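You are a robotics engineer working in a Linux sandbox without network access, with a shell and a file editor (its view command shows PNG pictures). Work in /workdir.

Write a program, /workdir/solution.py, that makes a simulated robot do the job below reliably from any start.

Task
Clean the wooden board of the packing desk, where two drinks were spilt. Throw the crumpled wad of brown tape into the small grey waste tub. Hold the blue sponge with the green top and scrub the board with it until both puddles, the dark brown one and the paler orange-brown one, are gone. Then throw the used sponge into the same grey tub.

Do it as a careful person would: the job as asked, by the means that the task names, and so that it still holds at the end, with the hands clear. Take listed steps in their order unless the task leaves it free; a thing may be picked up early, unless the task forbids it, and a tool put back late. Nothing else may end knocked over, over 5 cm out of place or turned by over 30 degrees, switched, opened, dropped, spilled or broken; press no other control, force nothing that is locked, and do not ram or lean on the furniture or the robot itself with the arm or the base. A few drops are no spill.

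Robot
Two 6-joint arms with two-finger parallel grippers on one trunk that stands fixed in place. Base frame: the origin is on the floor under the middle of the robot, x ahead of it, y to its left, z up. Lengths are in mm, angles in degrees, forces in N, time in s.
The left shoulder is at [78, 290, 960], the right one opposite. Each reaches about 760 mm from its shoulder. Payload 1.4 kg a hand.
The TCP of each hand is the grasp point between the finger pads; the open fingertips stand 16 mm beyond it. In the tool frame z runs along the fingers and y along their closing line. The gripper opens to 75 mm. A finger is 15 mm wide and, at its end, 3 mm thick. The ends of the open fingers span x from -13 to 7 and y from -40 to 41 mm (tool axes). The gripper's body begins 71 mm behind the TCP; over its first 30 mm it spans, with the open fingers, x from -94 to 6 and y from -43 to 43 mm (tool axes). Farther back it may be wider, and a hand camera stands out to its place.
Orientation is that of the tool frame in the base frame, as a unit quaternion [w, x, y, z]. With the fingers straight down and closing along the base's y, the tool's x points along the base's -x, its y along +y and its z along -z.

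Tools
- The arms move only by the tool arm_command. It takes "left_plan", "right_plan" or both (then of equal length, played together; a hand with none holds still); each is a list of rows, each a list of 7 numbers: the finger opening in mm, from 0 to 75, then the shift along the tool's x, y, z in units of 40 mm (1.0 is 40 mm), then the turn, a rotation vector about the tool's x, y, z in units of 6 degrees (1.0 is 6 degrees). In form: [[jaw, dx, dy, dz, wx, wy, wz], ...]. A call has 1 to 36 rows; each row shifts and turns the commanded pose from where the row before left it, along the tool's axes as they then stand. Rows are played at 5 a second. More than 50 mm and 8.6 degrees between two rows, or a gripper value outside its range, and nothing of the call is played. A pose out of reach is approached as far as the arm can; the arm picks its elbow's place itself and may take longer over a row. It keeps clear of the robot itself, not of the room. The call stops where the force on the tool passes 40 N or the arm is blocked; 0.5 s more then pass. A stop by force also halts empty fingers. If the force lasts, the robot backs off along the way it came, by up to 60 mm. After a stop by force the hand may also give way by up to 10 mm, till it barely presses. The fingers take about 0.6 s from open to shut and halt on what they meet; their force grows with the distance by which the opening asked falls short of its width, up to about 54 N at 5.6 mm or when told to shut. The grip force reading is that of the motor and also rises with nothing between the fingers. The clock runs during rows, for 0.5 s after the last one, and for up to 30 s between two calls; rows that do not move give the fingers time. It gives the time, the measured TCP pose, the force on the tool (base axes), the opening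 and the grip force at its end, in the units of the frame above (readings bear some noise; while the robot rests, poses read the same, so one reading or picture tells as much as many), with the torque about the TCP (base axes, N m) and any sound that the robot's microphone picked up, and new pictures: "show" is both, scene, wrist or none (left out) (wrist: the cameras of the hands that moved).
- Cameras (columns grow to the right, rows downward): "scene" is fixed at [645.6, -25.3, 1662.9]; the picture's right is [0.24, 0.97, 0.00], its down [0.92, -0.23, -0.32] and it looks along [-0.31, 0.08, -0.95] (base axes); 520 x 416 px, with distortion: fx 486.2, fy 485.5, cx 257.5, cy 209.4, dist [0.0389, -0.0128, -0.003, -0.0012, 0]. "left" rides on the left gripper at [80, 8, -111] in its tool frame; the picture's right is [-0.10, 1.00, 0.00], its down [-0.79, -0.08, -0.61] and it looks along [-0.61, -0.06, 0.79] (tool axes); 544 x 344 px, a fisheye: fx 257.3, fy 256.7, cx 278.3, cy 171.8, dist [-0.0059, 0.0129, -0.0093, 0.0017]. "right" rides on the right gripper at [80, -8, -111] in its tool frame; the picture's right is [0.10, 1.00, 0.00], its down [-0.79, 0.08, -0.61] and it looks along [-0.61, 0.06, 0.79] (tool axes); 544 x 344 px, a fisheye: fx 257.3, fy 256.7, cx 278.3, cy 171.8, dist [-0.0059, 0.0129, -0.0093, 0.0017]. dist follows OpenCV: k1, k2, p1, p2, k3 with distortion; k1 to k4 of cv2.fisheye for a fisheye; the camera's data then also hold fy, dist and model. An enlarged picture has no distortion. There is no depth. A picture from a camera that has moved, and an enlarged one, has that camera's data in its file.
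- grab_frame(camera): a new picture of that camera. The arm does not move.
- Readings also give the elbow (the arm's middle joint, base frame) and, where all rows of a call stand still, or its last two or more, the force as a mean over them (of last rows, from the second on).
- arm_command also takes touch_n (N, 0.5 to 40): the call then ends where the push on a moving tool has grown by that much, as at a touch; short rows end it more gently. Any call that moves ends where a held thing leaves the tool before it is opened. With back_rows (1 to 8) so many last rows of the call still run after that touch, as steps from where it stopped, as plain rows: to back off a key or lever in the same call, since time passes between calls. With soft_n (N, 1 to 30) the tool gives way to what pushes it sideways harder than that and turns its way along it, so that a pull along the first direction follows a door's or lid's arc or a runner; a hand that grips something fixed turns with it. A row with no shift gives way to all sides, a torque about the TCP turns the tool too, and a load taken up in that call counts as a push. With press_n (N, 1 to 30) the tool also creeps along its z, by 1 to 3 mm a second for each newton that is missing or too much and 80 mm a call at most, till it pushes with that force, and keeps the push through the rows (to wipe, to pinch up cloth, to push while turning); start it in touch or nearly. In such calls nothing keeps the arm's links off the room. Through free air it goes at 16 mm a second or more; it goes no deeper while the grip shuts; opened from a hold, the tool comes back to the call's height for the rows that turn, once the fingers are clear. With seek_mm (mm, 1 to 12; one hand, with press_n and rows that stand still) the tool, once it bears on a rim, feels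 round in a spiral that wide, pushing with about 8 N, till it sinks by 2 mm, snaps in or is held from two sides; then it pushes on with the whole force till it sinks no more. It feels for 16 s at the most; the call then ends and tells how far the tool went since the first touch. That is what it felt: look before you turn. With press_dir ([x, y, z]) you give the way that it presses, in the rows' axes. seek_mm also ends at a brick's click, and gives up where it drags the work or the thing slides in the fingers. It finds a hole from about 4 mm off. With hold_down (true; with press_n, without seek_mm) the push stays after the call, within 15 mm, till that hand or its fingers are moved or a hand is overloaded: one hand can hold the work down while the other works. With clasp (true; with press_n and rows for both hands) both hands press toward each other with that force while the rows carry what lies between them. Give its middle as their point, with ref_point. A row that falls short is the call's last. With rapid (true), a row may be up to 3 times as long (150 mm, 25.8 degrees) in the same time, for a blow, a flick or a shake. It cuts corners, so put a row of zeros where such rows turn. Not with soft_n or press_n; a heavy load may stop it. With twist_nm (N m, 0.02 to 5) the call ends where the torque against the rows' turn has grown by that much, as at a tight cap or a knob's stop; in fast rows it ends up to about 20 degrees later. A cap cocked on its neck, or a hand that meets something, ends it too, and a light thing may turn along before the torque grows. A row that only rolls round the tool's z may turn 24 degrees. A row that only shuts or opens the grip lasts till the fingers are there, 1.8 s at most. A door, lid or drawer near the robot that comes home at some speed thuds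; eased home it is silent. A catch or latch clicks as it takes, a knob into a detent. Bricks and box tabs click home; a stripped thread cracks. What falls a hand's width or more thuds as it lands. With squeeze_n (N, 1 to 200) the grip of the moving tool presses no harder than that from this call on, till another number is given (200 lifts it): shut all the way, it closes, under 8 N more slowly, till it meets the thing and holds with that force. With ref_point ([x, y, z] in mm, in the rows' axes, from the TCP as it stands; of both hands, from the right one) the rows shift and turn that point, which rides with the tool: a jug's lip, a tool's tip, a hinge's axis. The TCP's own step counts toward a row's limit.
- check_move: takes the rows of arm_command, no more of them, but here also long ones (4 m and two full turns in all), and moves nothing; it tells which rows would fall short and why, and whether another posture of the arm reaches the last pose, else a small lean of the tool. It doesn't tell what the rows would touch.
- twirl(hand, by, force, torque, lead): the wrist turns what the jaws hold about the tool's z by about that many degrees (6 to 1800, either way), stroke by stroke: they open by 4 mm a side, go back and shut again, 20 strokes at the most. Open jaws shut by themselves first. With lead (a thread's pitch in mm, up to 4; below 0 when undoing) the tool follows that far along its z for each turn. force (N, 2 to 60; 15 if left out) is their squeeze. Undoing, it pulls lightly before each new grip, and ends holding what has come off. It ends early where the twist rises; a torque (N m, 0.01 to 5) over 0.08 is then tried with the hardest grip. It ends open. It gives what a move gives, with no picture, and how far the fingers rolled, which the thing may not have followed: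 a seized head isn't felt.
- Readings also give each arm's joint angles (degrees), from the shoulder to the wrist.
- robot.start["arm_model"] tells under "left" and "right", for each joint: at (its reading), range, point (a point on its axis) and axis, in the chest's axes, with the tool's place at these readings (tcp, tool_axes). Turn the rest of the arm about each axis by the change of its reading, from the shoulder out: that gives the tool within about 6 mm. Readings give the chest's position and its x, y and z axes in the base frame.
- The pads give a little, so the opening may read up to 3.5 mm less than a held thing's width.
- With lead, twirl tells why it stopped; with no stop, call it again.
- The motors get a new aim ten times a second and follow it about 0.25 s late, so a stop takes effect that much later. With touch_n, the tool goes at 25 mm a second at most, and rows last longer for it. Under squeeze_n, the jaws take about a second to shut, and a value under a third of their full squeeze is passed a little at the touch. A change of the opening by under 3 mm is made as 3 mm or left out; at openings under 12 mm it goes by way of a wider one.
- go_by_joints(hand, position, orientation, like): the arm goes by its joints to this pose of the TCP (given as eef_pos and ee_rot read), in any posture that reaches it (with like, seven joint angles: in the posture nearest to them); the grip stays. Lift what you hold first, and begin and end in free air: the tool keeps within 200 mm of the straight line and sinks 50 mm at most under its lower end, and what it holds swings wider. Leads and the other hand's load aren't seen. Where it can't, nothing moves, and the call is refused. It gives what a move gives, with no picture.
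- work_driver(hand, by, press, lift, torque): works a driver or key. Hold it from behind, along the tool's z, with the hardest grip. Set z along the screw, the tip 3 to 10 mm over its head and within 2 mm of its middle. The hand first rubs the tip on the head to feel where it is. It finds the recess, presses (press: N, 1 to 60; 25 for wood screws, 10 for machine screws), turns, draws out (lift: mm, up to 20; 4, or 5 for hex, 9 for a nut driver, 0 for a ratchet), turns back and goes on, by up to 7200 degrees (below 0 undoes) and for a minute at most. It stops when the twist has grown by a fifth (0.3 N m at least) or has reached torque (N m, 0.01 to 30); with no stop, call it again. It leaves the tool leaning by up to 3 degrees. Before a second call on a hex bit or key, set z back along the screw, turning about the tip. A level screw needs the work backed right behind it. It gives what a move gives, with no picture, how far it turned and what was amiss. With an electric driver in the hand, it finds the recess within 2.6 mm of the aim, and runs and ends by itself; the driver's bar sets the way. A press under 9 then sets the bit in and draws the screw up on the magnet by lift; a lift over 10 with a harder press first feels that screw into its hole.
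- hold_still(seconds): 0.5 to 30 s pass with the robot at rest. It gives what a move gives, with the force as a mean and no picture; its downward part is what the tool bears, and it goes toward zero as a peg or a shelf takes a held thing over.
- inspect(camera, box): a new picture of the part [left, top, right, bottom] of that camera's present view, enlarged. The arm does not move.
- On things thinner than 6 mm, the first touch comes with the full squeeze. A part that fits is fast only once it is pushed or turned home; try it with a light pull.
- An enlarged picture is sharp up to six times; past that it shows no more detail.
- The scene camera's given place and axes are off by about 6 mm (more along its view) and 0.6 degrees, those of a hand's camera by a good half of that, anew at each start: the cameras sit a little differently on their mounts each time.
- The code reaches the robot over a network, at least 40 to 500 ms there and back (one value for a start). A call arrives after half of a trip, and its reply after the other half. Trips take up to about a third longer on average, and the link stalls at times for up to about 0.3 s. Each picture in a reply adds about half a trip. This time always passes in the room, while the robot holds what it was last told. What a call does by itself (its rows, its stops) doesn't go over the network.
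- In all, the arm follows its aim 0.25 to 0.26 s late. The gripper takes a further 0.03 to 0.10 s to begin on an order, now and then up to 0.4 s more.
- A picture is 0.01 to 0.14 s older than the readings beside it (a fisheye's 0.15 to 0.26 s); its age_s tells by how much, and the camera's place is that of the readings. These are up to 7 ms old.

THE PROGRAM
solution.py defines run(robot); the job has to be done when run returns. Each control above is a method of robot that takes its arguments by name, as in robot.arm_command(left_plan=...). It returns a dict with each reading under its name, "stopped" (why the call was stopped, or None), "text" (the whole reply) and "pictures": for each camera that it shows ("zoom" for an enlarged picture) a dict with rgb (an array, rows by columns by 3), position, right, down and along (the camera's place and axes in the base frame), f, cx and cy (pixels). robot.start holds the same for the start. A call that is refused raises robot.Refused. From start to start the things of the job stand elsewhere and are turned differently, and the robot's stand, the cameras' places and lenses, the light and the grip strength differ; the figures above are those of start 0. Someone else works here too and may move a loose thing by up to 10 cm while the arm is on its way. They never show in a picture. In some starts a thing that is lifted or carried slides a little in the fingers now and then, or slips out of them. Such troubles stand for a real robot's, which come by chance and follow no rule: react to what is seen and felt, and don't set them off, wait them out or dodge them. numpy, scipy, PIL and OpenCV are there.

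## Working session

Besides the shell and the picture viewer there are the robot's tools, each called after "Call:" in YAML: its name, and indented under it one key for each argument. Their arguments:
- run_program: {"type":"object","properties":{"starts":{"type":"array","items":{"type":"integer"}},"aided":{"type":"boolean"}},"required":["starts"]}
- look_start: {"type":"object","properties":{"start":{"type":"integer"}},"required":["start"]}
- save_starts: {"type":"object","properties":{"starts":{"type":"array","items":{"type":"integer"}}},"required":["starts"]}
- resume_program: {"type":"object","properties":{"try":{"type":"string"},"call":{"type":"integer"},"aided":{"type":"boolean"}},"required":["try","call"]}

Start 0 reads:
time_s: 0.0
left_eef_pos: [300.8, 143.4, 1002.3]
left_ee_rot: [0.004, 0.001, 1.0, -0.007]
left_force: [0.1, -0.8, -0.3]
left_moment: [0.0, -0.06, 0.0]
left_grip_width: 75.0
left_grip_force: 0.0
left_joint angles: [28.6, 11.1, 0.0, 87.2, 80.9, 89.5, 28.4]
left_elbow: [122.0, 266.1, 1218.9]
right_eef_pos: [299.1, -141.8, 1001.1]
right_ee_rot: [-0.006, -0.006, 1.0, 0.0]
right_force: [0.0, -0.3, -0.8]
right_moment: [-0.02, 0.03, 0.0]
right_grip_width: 75.0
right_grip_force: 0.0
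right_joint angles: [29.0, 12.2, 0.0, 86.3, 82.1, 89.6, 28.3]
right_elbow: [126.9, -262.9, 1218.0]
chest position: [0.0, 0.1, 959.9]
chest axes: [[1.0, 0.0004, 0.0], [-0.0004, 1.0, 0.0], [0.0, 0.0, 1.0]]
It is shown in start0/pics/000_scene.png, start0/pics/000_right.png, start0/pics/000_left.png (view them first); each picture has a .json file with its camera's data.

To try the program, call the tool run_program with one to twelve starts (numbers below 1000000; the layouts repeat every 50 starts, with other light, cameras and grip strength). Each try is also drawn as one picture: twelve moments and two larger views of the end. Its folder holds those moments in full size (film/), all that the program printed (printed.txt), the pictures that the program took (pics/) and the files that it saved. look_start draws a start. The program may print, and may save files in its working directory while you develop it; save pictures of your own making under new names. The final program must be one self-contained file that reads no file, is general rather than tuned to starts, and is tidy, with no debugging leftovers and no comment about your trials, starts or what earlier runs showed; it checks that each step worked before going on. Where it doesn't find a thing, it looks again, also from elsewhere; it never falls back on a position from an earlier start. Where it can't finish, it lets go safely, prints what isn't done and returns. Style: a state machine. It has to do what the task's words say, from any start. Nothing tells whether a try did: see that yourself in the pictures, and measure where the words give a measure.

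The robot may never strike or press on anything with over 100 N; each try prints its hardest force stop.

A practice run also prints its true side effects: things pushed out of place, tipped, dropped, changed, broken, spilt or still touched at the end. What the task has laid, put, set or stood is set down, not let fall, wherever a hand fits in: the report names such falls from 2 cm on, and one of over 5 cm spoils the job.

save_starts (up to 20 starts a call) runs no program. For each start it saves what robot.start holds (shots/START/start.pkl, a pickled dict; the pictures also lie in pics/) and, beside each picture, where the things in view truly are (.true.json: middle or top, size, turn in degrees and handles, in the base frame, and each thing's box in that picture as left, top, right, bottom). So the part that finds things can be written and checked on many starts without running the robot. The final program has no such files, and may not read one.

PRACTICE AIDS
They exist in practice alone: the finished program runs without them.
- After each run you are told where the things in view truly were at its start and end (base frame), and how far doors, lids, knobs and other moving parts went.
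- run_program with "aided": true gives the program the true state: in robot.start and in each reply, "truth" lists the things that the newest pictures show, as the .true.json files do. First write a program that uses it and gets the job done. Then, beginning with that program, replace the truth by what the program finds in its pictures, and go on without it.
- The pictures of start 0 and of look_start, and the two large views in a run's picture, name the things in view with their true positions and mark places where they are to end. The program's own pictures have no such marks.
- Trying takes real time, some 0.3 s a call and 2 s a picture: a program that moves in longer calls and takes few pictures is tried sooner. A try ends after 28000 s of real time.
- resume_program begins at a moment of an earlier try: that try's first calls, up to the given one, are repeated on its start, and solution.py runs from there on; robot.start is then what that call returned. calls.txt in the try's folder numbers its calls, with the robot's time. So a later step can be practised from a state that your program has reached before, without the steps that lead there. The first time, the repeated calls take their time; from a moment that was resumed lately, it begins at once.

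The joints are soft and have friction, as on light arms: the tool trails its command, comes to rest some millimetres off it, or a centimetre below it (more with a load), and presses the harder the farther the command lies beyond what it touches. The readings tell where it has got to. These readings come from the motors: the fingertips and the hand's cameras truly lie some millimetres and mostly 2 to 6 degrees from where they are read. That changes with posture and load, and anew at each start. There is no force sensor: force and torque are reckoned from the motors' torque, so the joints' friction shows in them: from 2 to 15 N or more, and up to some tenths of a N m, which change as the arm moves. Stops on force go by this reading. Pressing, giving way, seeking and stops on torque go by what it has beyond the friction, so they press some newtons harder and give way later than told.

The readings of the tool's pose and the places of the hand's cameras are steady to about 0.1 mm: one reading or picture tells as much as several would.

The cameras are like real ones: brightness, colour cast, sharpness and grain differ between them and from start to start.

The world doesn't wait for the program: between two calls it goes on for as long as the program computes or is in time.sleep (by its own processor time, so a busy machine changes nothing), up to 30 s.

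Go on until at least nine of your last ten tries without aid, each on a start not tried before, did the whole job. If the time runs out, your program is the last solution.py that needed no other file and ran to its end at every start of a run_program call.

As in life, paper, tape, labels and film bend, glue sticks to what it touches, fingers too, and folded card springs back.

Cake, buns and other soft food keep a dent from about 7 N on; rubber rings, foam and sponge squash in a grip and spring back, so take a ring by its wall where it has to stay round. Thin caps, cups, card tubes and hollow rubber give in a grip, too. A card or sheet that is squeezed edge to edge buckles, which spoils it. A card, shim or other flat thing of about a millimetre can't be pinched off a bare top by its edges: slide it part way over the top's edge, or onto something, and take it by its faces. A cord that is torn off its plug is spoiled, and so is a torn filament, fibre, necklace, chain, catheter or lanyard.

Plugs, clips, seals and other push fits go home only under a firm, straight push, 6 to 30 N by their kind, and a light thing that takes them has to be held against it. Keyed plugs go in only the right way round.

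```bash
cd /workdir; ls -laR . | head -50; cat start0/pics/*.json; nproc; free -g; python3 -V
```

```text
.:
total 16
drwxr-xr-x  4 agent agent 4096 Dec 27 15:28 .
drwxr-xr-x 22 root  root  4096 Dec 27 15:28 ..
drwxr-xr-x  2 agent agent 4096 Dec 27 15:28 pics
drwxr-xr-x  3 agent agent 4096 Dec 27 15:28 start0

./pics:
total 8
drwxr-xr-x 2 agent agent 4096 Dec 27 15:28 .
drwxr-xr-x 4 agent agent 4096 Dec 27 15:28 ..

./start0:
total 12
drwxr-xr-x 3 agent agent 4096 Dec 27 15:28 .
drwxr-xr-x 4 agent agent 4096 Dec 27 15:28 ..
drwxr-xr-x 2 agent agent 4096 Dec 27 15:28 pics

./start0/pics:
total 928
drwxr-xr-x 2 agent agent   4096 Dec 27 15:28 .
drwxr-xr-x 3 agent agent   4096 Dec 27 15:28 ..
-rw-r--r-- 1 agent agent    275 Jan  1  1970 000_left.json
-rw-r--r-- 1 agent agent 267605 Jan  1  1970 000_left.png
-rw-r--r-- 1 agent agent    272 Jan  1  1970 000_right.json
-rw-r--r-- 1 agent agent 303461 Jan  1  1970 000_right.png
-rw-r--r-- 1 agent agent    274 Jan  1  1970 000_scene.json
-rw-r--r-- 1 agent agent 349511 Jan  1  1970 000_scene.png
{"position": [219.7, 153.3, 1112.3], "right": [0.0996, 0.9949, -0.0128], "down": [0.7827, -0.0704, 0.6183], "along": [0.6144, -0.0717, -0.7858], "f": 257.3, "cx": 278.3, "cy": 171.8, "fy": 256.7, "dist": [-0.0059, 0.0129, -0.0093, 0.0017], "model": "fisheye", "age_s": 0.183}{"position": [220.8, -151.3, 1112.7], "right": [-0.11, 0.9939, 0.0023], "down": [0.7941, 0.0865, 0.6016], "along": [0.5977, 0.0681, -0.7988], "f": 257.3, "cx": 278.3, "cy": 171.8, "fy": 256.7, "dist": [-0.0059, 0.0129, -0.0093, 0.0017], "model": "fisheye", "age_s": 0.179}{"position": [645.6, -25.3, 1662.9], "right": [0.2422, 0.9702, 0.0], "down": [0.9185, -0.2293, -0.3223], "along": [-0.3127, 0.0781, -0.9466], "f": 486.2, "cx": 257.5, "cy": 209.4, "fy": 485.5, "dist":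 [0.0389, -0.0128, -0.003, -0.0012, 0], "model": "radial", "age_s": 0.017}2
               total        used        free      shared  buff/cache   available
Mem:               3           0           3           0           0           3
Swap:              0           0           0
Python 3.13.15
```

View /workdir/start0/pics/000_scene.png

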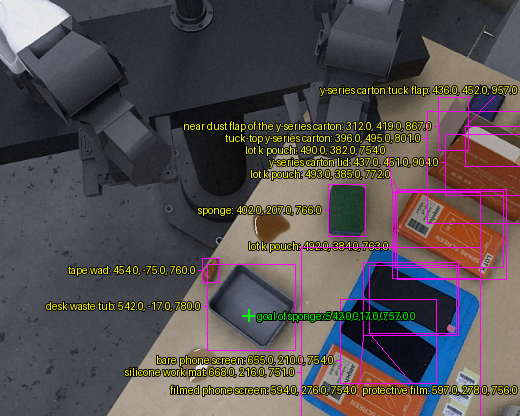

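View /workdir/start0/pics/000_right.png

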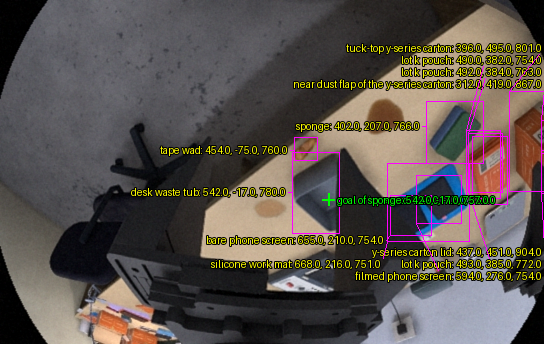

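View /workdir/start0/pics/000_left.png

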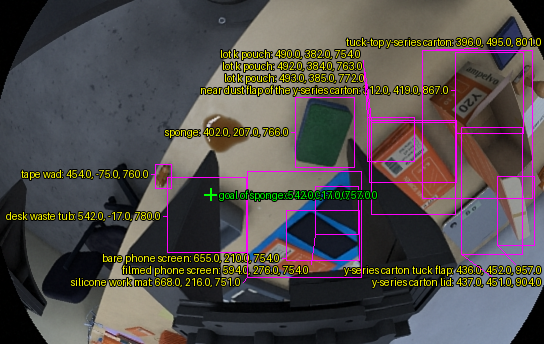

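Call:
save_starts:
  starts: [0,1,2,3,4,5,6,7,8,9,10,11,12,13,14,15,16,17,18,19]

```text
shots/0: start.pkl, pics/000_scene.true.json, pics/000_right.true.json, pics/000_left.true.json
shots/1: start.pkl, pics/000_scene.true.json, pics/000_right.true.json, pics/000_left.true.json
shots/2: start.pkl, pics/000_scene.true.json, pics/000_right.true.json, pics/000_left.true.json
shots/3: start.pkl, pics/000_scene.true.json, pics/000_right.true.json, pics/000_left.true.json
shots/4: start.pkl, pics/000_scene.true.json, pics/000_right.true.json, pics/000_left.true.json
shots/5: start.pkl, pics/000_scene.true.json, pics/000_right.true.json, pics/000_left.true.json
shots/6: start.pkl, pics/000_scene.true.json, pics/000_right.true.json, pics/000_left.true.json
shots/7: start.pkl, pics/000_scene.true.json, pics/000_right.true.json, pics/000_left.true.json
shots/8: start.pkl, pics/000_scene.true.json, pics/000_right.true.json, pics/000_left.true.json
shots/9: start.pkl, pics/000_scene.true.json, pics/000_right.true.json, pics/000_left.true.json
shots/10: start.pkl, pics/000_scene.true.json, pics/000_right.true.json, pics/000_left.true.json
shots/11: start.pkl, pics/000_scene.true.json, pics/000_right.true.json, pics/000_left.true.json
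shots/12: start.pkl, pics/000_scene.true.json, pics/000_right.true.json, pics/000_left.true.json
shots/13: start.pkl, pics/000_scene.true.json, pics/000_right.true.json, pics/000_left.true.json
shots/14: start.pkl, pics/000_scene.true.json, pics/000_right.true.json, pics/000_left.true.json
shots/15: start.pkl, pics/000_scene.true.json, pics/000_right.true.json, pics/000_left.true.json
shots/16: start.pkl, pics/000_scene.true.json, pics/000_right.true.json, pics/000_left.true.json
shots/17: start.pkl, pics/000_scene.true.json, pics/000_right.true.json, pics/000_left.true.json
shots/18: start.pkl, pics/000_scene.true.json, pics/000_right.true.json, pics/000_left.true.json
shots/19: start.pkl, pics/000_scene.true.json, pics/000_right.true.json, pics/000_left.true.json
```

```bash
cd /workdir; ls -R shots/0; cat shots/0/pics/000_scene.true.json; echo; python3 -c "
import pickle,pprint
s=pickle.load(open('shots/0/start.pkl','rb'))
for k,v in s.items():
    if k=='pictures':
        for c,p in v.items():
            print(c,{a:(b if a!='rgb' else b.shape) for a,b in p.items()})
    else: print(k,':',v)
"; pip list 2>/dev/null
```

```text
shots/0:
pics
start.pkl

shots/0/pics:
000_left.json
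000_left.png
000_left.true.json
000_right.json
000_right.png
000_right.true.json
000_scene.json
000_scene.png
000_scene.true.json
{"time_s": 0.0, "things": [{"name": "tape wad", "centre": [454.0, -75.0, 760.0], "size": [50.0, 26.0, 20.0], "yaw": 140.0, "tilt": 2, "foot_top_z": [749.0, 771.0], "box": [202, 258, 219, 282]}, {"name": "desk waste tub", "centre": [542.0, -17.0, 780.0], "size": [100.0, 130.0, 60.0], "yaw": -50.0, "tilt": 0, "foot_top_z": [750.0, 810.0], "box": [207, 264, 295, 350]}, {"name": "sponge", "centre": [402.0, 207.0, 766.0], "corners": [[454.0, 221.0, 753.0], [369.0, 250.0, 753.0], [350.0, 193.0, 767.0], [435.0, 165.0, 779.0]], "top_z": 782.0, "box": [328, 184, 365, 236]}, {"name": "near dust flap of the y-series carton", "centre": [312.0, 419.0, 867.0], "handles": [[301.0, 407.0, 880.0]], "moves": "turns", "axis": [0.68, -0.73, 0.0], "pivot": [326.0, 430.0, 853.0], "now": 142.0, "shut_open": [0.0, 150.0], "box": [438, 97, 468, 150]}, {"name": "y-series carton tuck flap", "centre": [436.0, 452.0, 957.0], "moves": "turns", "axis": [0.73, 0.68, 0.0], "pivot": [442.0, 445.0, 952.0], "now": 18.0, "shut_open": [4.0, 90.0], "box": [465, 126, 523, 166]}, {"name": "y-series carton lid", "centre": [437.0, 451.0, 904.0], "handles": [[443.0, 445.0, 951.0]], "moves": "turns", "axis": [0.73, 0.68, 0.0], "pivot": [431.0, 458.0, 855.0], "now": 100.0, "shut_open": [0.0, 175.0], "box": [445, 134, 523, 195]}, {"name": "lot k pouch", "centre": [493.0, 385.0, 772.0], "corners": [[528.0, 483.0, 772.0], [396.0, 358.0, 772.0], [460.0, 290.0, 772.0], [593.0, 414.0, 772.0]], "top_z": 775.0, "box": [397, 189, 506, 279]}, {"name": "lot k pouch", "centre": [492.0, 384.0, 763.0], "corners": [[590.0, 420.0, 763.0], [521.0, 484.0, 763.0], [396.0, 352.0, 763.0], [465.0, 287.0, 763.0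]], "top_z": 766.0, "box": [395, 191, 503, 267]}, {"name": "lot k pouch", "centre": [490.0, 382.0, 754.0], "corners": [[589.0, 415.0, 754.0], [522.0, 481.0, 754.0], [394.0, 352.0, 754.0], [461.0, 286.0, 754.0]], "top_z": 757.0, "box": [392, 192, 480, 278]}, {"name": "protective film", "centre": [597.0, 278.0, 756.0], "corners": [[672.0, 330.0, 756.0], [619.0, 358.0, 756.0], [516.0, 239.0, 756.0], [568.0, 194.0, 756.0]], "top_z": 756.0, "own_corners": [[516.0, 239.0, 756.0], [568.0, 194.0, 756.0], [672.0, 313.0, 756.0], [619.0, 358.0, 756.0]], "lies_open": 1.0, "box": [369, 265, 456, 333]}, {"name": "filmed phone screen", "centre": [594.0, 276.0, 754.0], "size": [74.0, 163.0, 3.0], "yaw": -41.0, "tilt": 0, "foot_top_z": [753.0, 755.0], "box": [363, 262, 458, 335]}, {"name": "tuck-top y-series carton", "centre": [396.0, 495.0, 801.0], "size": [102.0, 191.0, 103.0], "yaw": -47.0, "tilt": 0, "foot_top_z": [750.0, 853.0], "box": [427, 111, 523, 223]}, {"name": "bare phone screen", "centre": [655.0, 210.0, 754.0], "size": [74.0, 163.0, 3.0], "yaw": -48.0, "tilt": 0, "foot_top_z": [753.0, 755.0], "box": [340, 299, 436, 383]}, {"name": "silicone work mat", "centre": [668.0, 216.0, 751.0], "size": [316.0, 212.0, 3.0], "yaw": -44.0, "tilt": 0, "foot_top_z": [750.0, 753.0], "box": [301, 247, 480, 422]}]}
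stopped : None
text : time_s: 0.0
left_eef_pos: [300.8, 143.4, 1002.3]
left_ee_rot: [0.004, 0.001, 1.0, -0.007]
left_force: [0.1, -0.8, -0.3]
left_moment: [0.0, -0.06, 0.0]
left_grip_width: 75.0
left_grip_force: 0.0
left_joint angles: [28.6, 11.1, 0.0, 87.2, 80.9, 89.5, 28.4]
left_elbow: [122.0, 266.1, 1218.9]
right_eef_pos: [299.1, -141.8, 1001.1]
right_ee_rot: [-0.006, -0.006, 1.0, 0.0]
right_force: [0.0, -0.3, -0.8]
right_moment: [-0.02, 0.03, 0.0]
right_grip_width: 75.0
right_grip_force: 0.0
right_joint angles: [29.0, 12.2, 0.0, 86.3, 82.1, 89.6, 28.3]
right_elbow: [126.9, -262.9, 1218.0]
chest position: [0.0, 0.1, 959.9]
chest axes: [[1.0, 0.0004, 0.0], [-0.0004, 1.0, 0.0], [0.0, 0.0, 1.0]]
time_s : 0.0
left_eef_pos : [300.8, 143.4, 1002.3]
left_ee_rot : [0.004, 0.001, 1.0, -0.007]
left_force : [0.1, -0.8, -0.3]
left_moment : [0.0, -0.06, 0.0]
left_grip_width : 75.0
left_grip_force : 0.0
left_joint angles : [28.6, 11.1, 0.0, 87.2, 80.9, 89.5, 28.4]
left_elbow : [122.0, 266.1, 1218.9]
right_eef_pos : [299.1, -141.8, 1001.1]
right_ee_rot : [-0.006, -0.006, 1.0, 0.0]
right_force : [0.0, -0.3, -0.8]
right_moment : [-0.02, 0.03, 0.0]
right_grip_width : 75.0
right_grip_force : 0.0
right_joint angles : [29.0, 12.2, 0.0, 86.3, 82.1, 89.6, 28.3]
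right_elbow : [126.9, -262.9, 1218.0]
chest position : [0.0, 0.1, 959.9]
chest axes : [[1.0, 0.0004, 0.0], [-0.0004, 1.0, 0.0], [0.0, 0.0, 1.0]]
scene {'position': array([ 645.6,  -25.3, 1662.9]), 'right': array([0.2422, 0.9702, 0.    ]), 'down': array([ 0.9185, -0.2293, -0.3223]), 'along': array([-0.3127,  0.0781, -0.9466]), 'f': 486.2, 'cx': 257.5, 'cy': 209.4, 'fy': 485.5, 'dist': array([ 0.0389, -0.0128, -0.003 , -0.0012,  0.    ]), 'model': 'radial', 'age_s': 0.017, 'rgb': (416, 520, 3)}
right {'position': array([ 220.8, -151.3, 1112.7]), 'right': array([-0.11  ,  0.9939,  0.0023]), 'down': array([0.7941, 0.0865, 0.6016]), 'along': array([ 0.5977,  0.0681, -0.7988]), 'f': 257.3, 'cx': 278.3, 'cy': 171.8, 'fy': 256.7, 'dist': array([-0.0059,  0.0129, -0.0093,  0.0017]), 'model': 'fisheye', 'age_s': 0.179, 'rgb': (344, 544, 3)}
left {'position': array([ 219.7,  153.3, 1112.3]), 'right': array([ 0.0996,  0.9949, -0.0128]), 'down': array([ 0.7827, -0.0704,  0.6183]), 'along': array([ 0.6144, -0.0717, -0.7858]), 'f': 257.3, 'cx': 278.3, 'cy': 171.8, 'fy': 256.7, 'dist': array([-0.0059,  0.0129, -0.0093,  0.0017]), 'model': 'fisheye', 'age_s': 0.183, 'rgb': (344, 544, 3)}
arm_model : {'left': {'at': [28.57, 11.14, 0.0, 87.16, 80.94, 89.48, 28.42], 'range': [[-148.0, 173.0], [-88.0, 118.0], [0.0, 0.0], [2.0, 175.0], [-88.0, 88.0], [2.0, 178.0], [-118.0, 118.0]], 'point': [[60.0, 300.0, -40.9], [77.6, 290.4, 0.0], [77.6, 290.4, 0.0], [122.4, 266.0, 259.0], [342.9, 146.0, 283.0], [378.4, 126.6, 209.5], [344.0, 145.0, 173.7]], 'axis': [[0.0, 0.0, -1.0], [0.4782, 0.8783, 0.0], [0.0, 0.0, 0.0], [0.4782, 0.8783, 0.0], [0.4782, 0.8783, 0.0], [0.8782, -0.4781, 0.0132], [-0.0072, 0.0142, 0.9999]], 'slides': [False, False, False, False, False, False, False], 'tcp': [301.0, 143.3, 42.4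], 'tool_axes': [[-1.0, 0.0026, -0.0073], [0.0027, 0.9999, -0.0142], [0.0072, -0.0142, -0.9999]]}, 'right': {'at': [29.05, 12.25, 0.0, 86.27, 82.13, 89.63, 28.34], 'range': [[-148.0, 173.0], [-88.0, 118.0], [0.0, 0.0], [2.0, 175.0], [-88.0, 88.0], [2.0, 178.0], [-118.0, 118.0]], 'point': [[60.0, -300.0, -40.9], [77.5, -290.3, 0.0], [77.5, -290.3, 0.0], [126.4, -263.1, 258.0], [346.0, -141.1, 281.0], [379.8, -122.4, 206.6], [344.8, -141.5, 171.8]], 'axis': [[0.0, 0.0, 1.0], [-0.4855, 0.8742, 0.0], [0.0, 0.0, 0.0], [-0.4855, 0.8742, 0.0], [-0.4855, 0.8742, 0.0], [-0.8742, -0.4855, 0.0114], [-0.013, 0.0001, -0.9999]], 'slides': [False, False, False, False, False, False, False], 'tcp': [299.1, -142.1, 41.3], 'tool_axes': [[-0.9998, -0.0123, 0.013], [-0.0123, 0.9999, 0.0003], [-0.013, 0.0001, -0.9999]]}}
```

Call:
save_starts:
  starts: [20,21,22,23,24,25,26,27,28,29,30,31,32,33,34,35,36,37,38,39]

```text
shots/20: start.pkl, pics/000_scene.true.json, pics/000_right.true.json, pics/000_left.true.json
shots/21: start.pkl, pics/000_scene.true.json, pics/000_right.true.json, pics/000_left.true.json
shots/22: start.pkl, pics/000_scene.true.json, pics/000_right.true.json, pics/000_left.true.json
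shots/23: start.pkl, pics/000_scene.true.json, pics/000_right.true.json, pics/000_left.true.json
shots/24: start.pkl, pics/000_scene.true.json, pics/000_right.true.json, pics/000_left.true.json
shots/25: start.pkl, pics/000_scene.true.json, pics/000_right.true.json, pics/000_left.true.json
shots/26: start.pkl, pics/000_scene.true.json, pics/000_right.true.json, pics/000_left.true.json
shots/27: start.pkl, pics/000_scene.true.json, pics/000_right.true.json, pics/000_left.true.json
shots/28: start.pkl, pics/000_scene.true.json, pics/000_right.true.json, pics/000_left.true.json
shots/29: start.pkl, pics/000_scene.true.json, pics/000_right.true.json, pics/000_left.true.json
shots/30: start.pkl, pics/000_scene.true.json, pics/000_right.true.json, pics/000_left.true.json
shots/31: start.pkl, pics/000_scene.true.json, pics/000_right.true.json, pics/000_left.true.json
shots/32: start.pkl, pics/000_scene.true.json, pics/000_right.true.json, pics/000_left.true.json
shots/33: start.pkl, pics/000_scene.true.json, pics/000_right.true.json, pics/000_left.true.json
shots/34: start.pkl, pics/000_scene.true.json, pics/000_right.true.json, pics/000_left.true.json
shots/35: start.pkl, pics/000_scene.true.json, pics/000_right.true.json, pics/000_left.true.json
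shots/36: start.pkl, pics/000_scene.true.json, pics/000_right.true.json, pics/000_left.true.json
shots/37: start.pkl, pics/000_scene.true.json, pics/000_right.true.json, pics/000_left.true.json
shots/38: start.pkl, pics/000_scene.true.json, pics/000_right.true.json, pics/000_left.true.json
shots/39: start.pkl, pics/000_scene.true.json, pics/000_right.true.json, pics/000_left.true.json
```

```bash
cd /workdir; mkdir -p dev view; cat > dev/mont.py <<'E'
import pickle,sys,numpy as np,cv2
from PIL import Image
def load(i): return pickle.load(open(f'/workdir/shots/{i}/start.pkl','rb'))
if __name__=='__main__':
    cam=sys.argv[1]; ids=[int(a) for a in sys.argv[3:]]
    ims=[]
    for i in ids:
        im=load(i)['pictures'][cam]['rgb'].copy()
        cv2.putText(im,str(i),(5,25),0,0.9,(255,255,0),2); ims.append(im)
    while len(ims)%3: ims.append(ims[0]*0)
    Image.fromarray(np.vstack([np.hstack(ims[k:k+3]) for k in range(0,len(ims),3)])).save(sys.argv[2])
E
python3 dev/mont.py scene view/a.png 0 1 2 3 4 5 6 7 8; python3 dev/mont.py scene view/b.png 9 10 11 12 13 14 15 16 17
```

```text
(no output)
```

View /workdir/view/a.png

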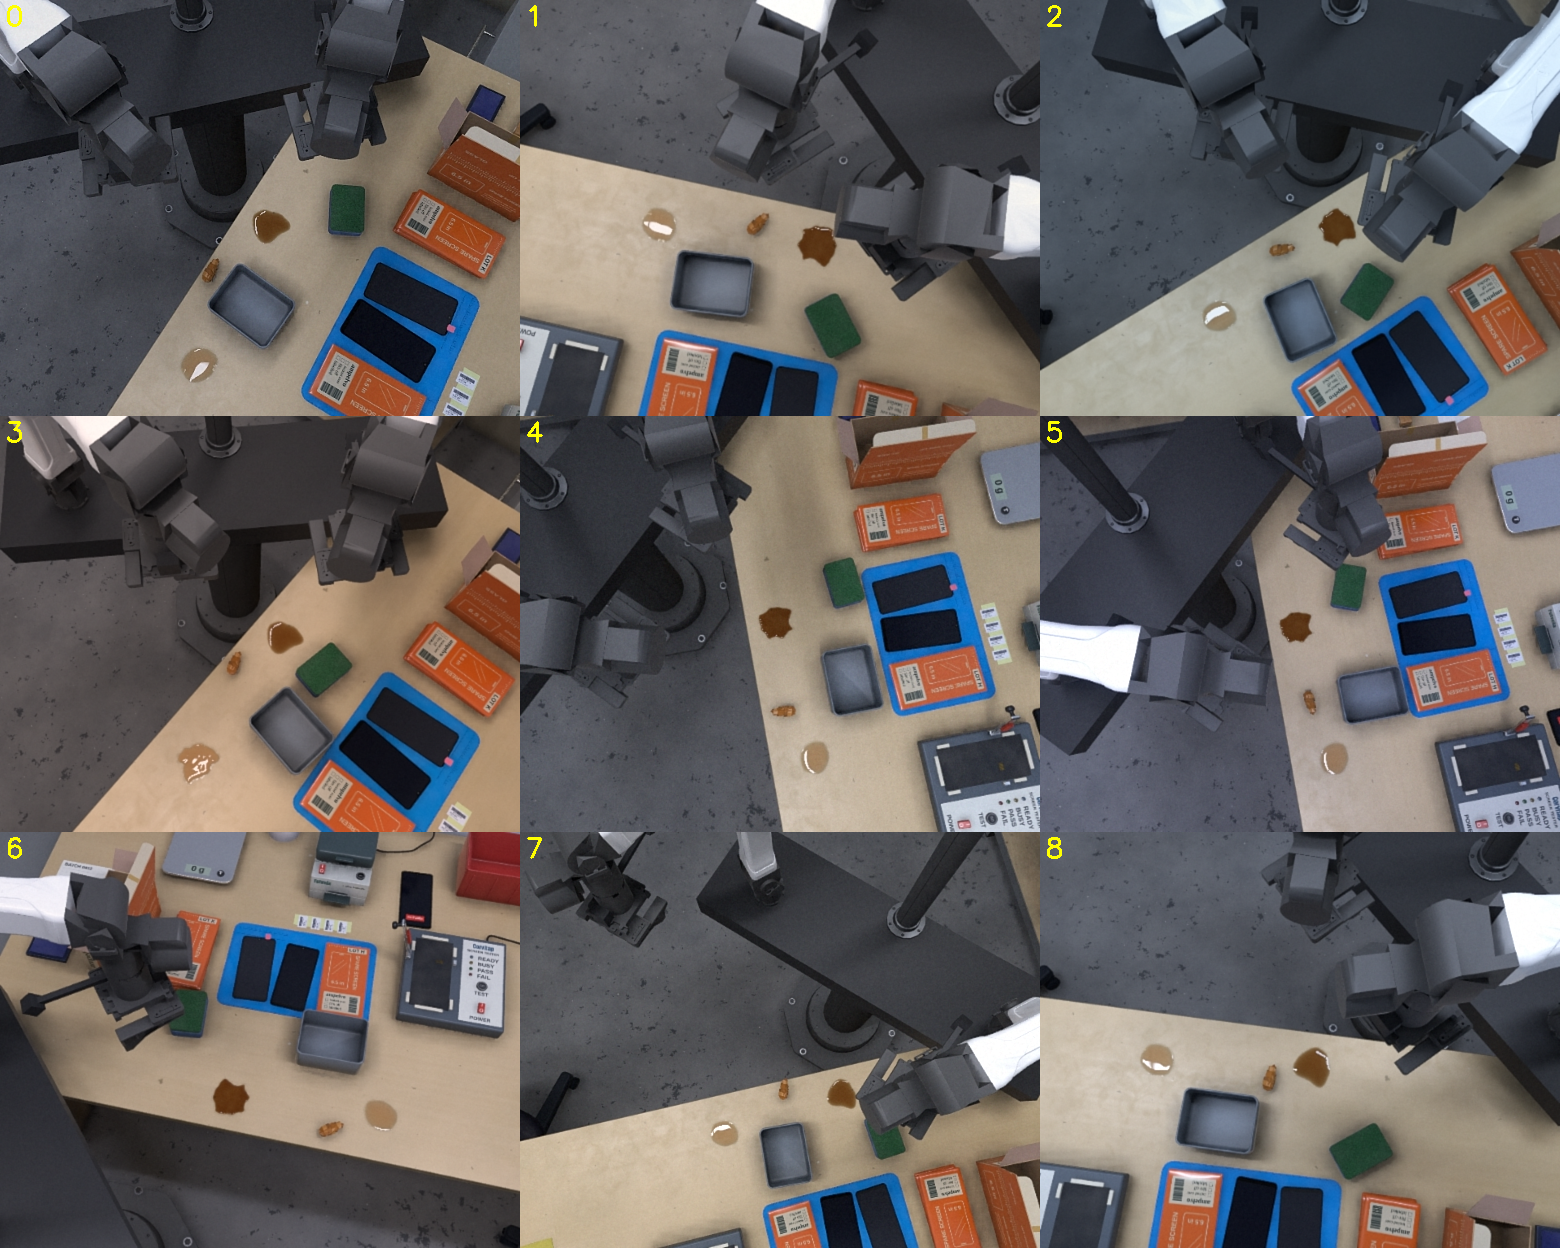

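View /workdir/view/b.png

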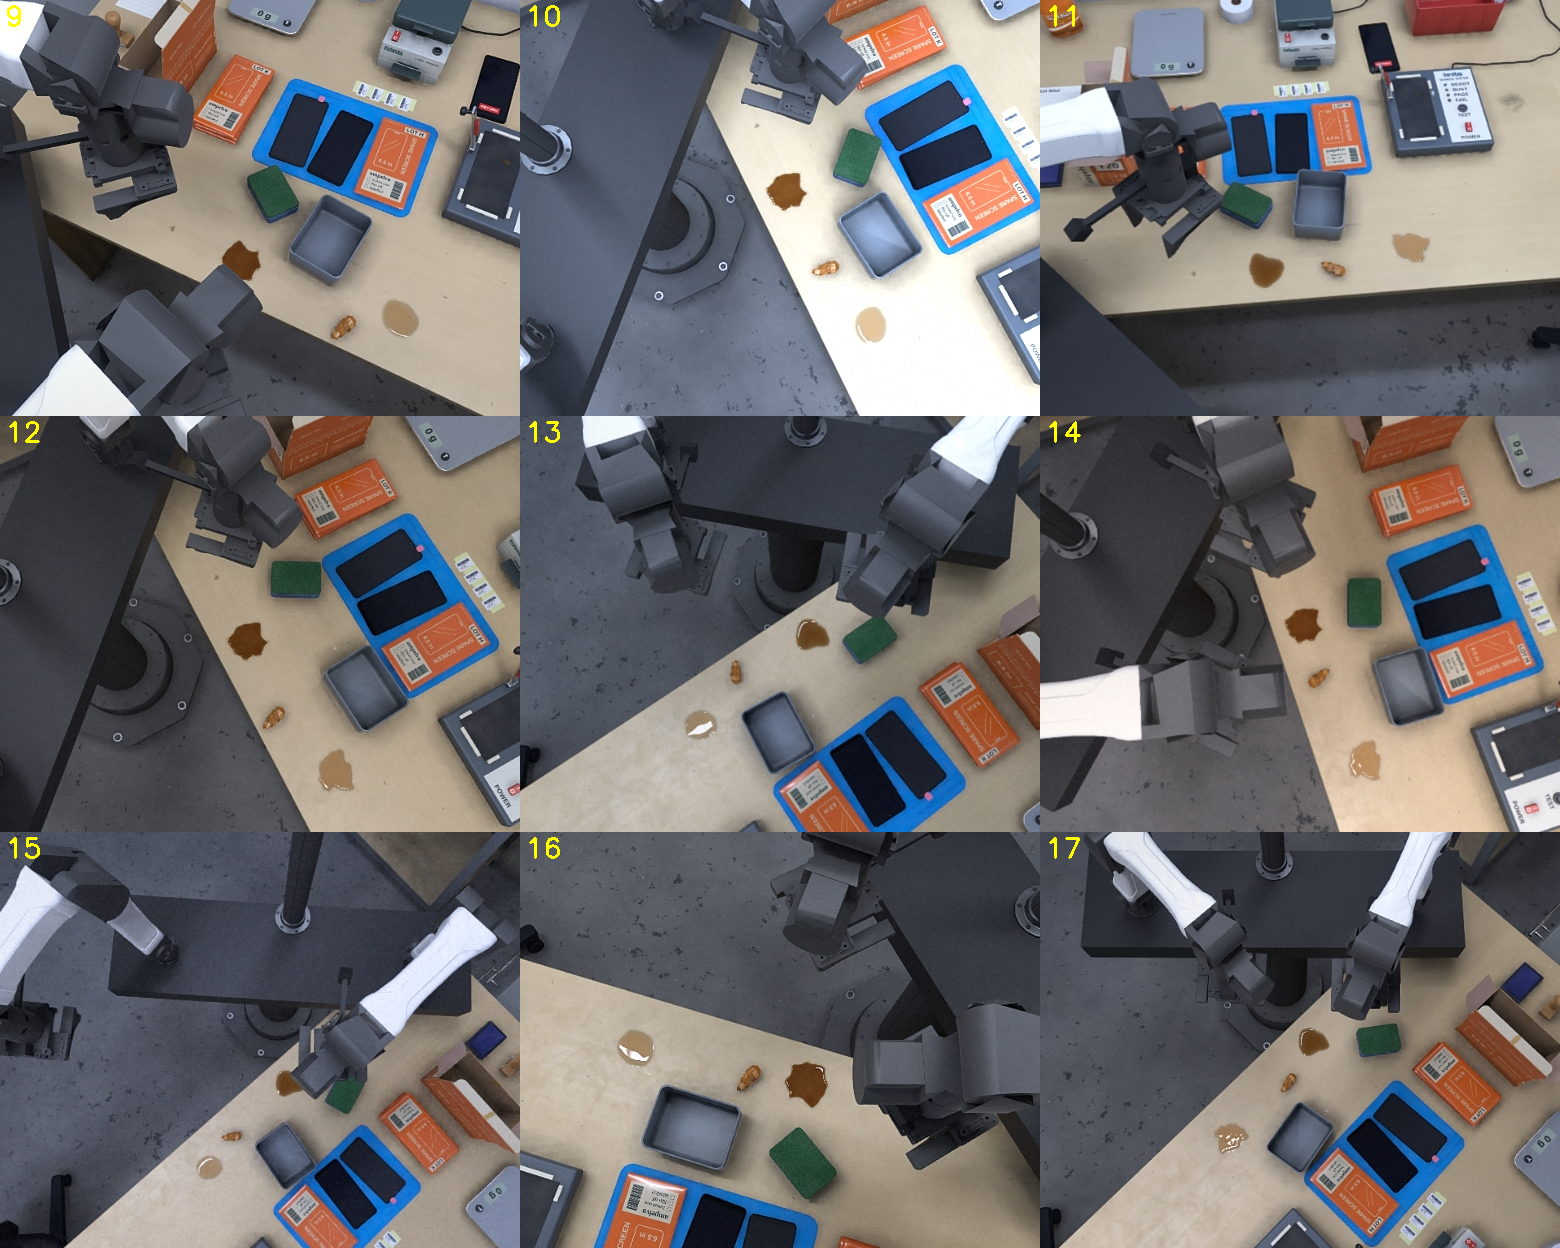

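```bash
cd /workdir; python3 dev/mont.py scene view/a.png 18 19 20 21 22 23 24 25 26 27 28 29; python3 - <<'E'
import json,pickle,numpy as np
for i in range(40):
    s=pickle.load(open(f'shots/{i}/start.pkl','rb'))
    T={}
    for c in ['scene','left','right']:
        for t in json.load(open(f'shots/{i}/pics/000_{c}.true.json'))['things']: T[t['name']]=t
    w=T.get('tape wad');tb=T.get('desk waste tub');sp=T.get('sponge');m=T.get('silicone work mat')
    c=np.array(sp['corners']); e=c[1]-c[0]; e2=c[2]-c[1]
    print(i,'wad',w['centre'],w['size'],w['yaw'],'tub',tb['centre'],tb['yaw'],'sp',sp['centre'],round(np.degrees(np.arctan2(e[1],e[0]))),'mat',m['centre'][:2],m['yaw'],'cam',s['pictures']['scene']['position'].round(),s['pictures']['scene']['f'],'R',s['right_eef_pos'],s['left_eef_pos'])
E
```

```text
0 wad [454.0, -75.0, 760.0] [50.0, 26.0, 20.0] 140.0 tub [542.0, -17.0, 780.0] -50.0 sp [402.0, 207.0, 766.0] 161 mat [668.0, 216.0] -44.0 cam [ 646.  -25. 1663.] 486.2 R [299.1, -141.8, 1001.1] [300.8, 143.4, 1002.3]Traceback (most recent call last):
  File "<stdin>", line 9, in <module>
TypeError: 'NoneType' object is not subscriptable
```

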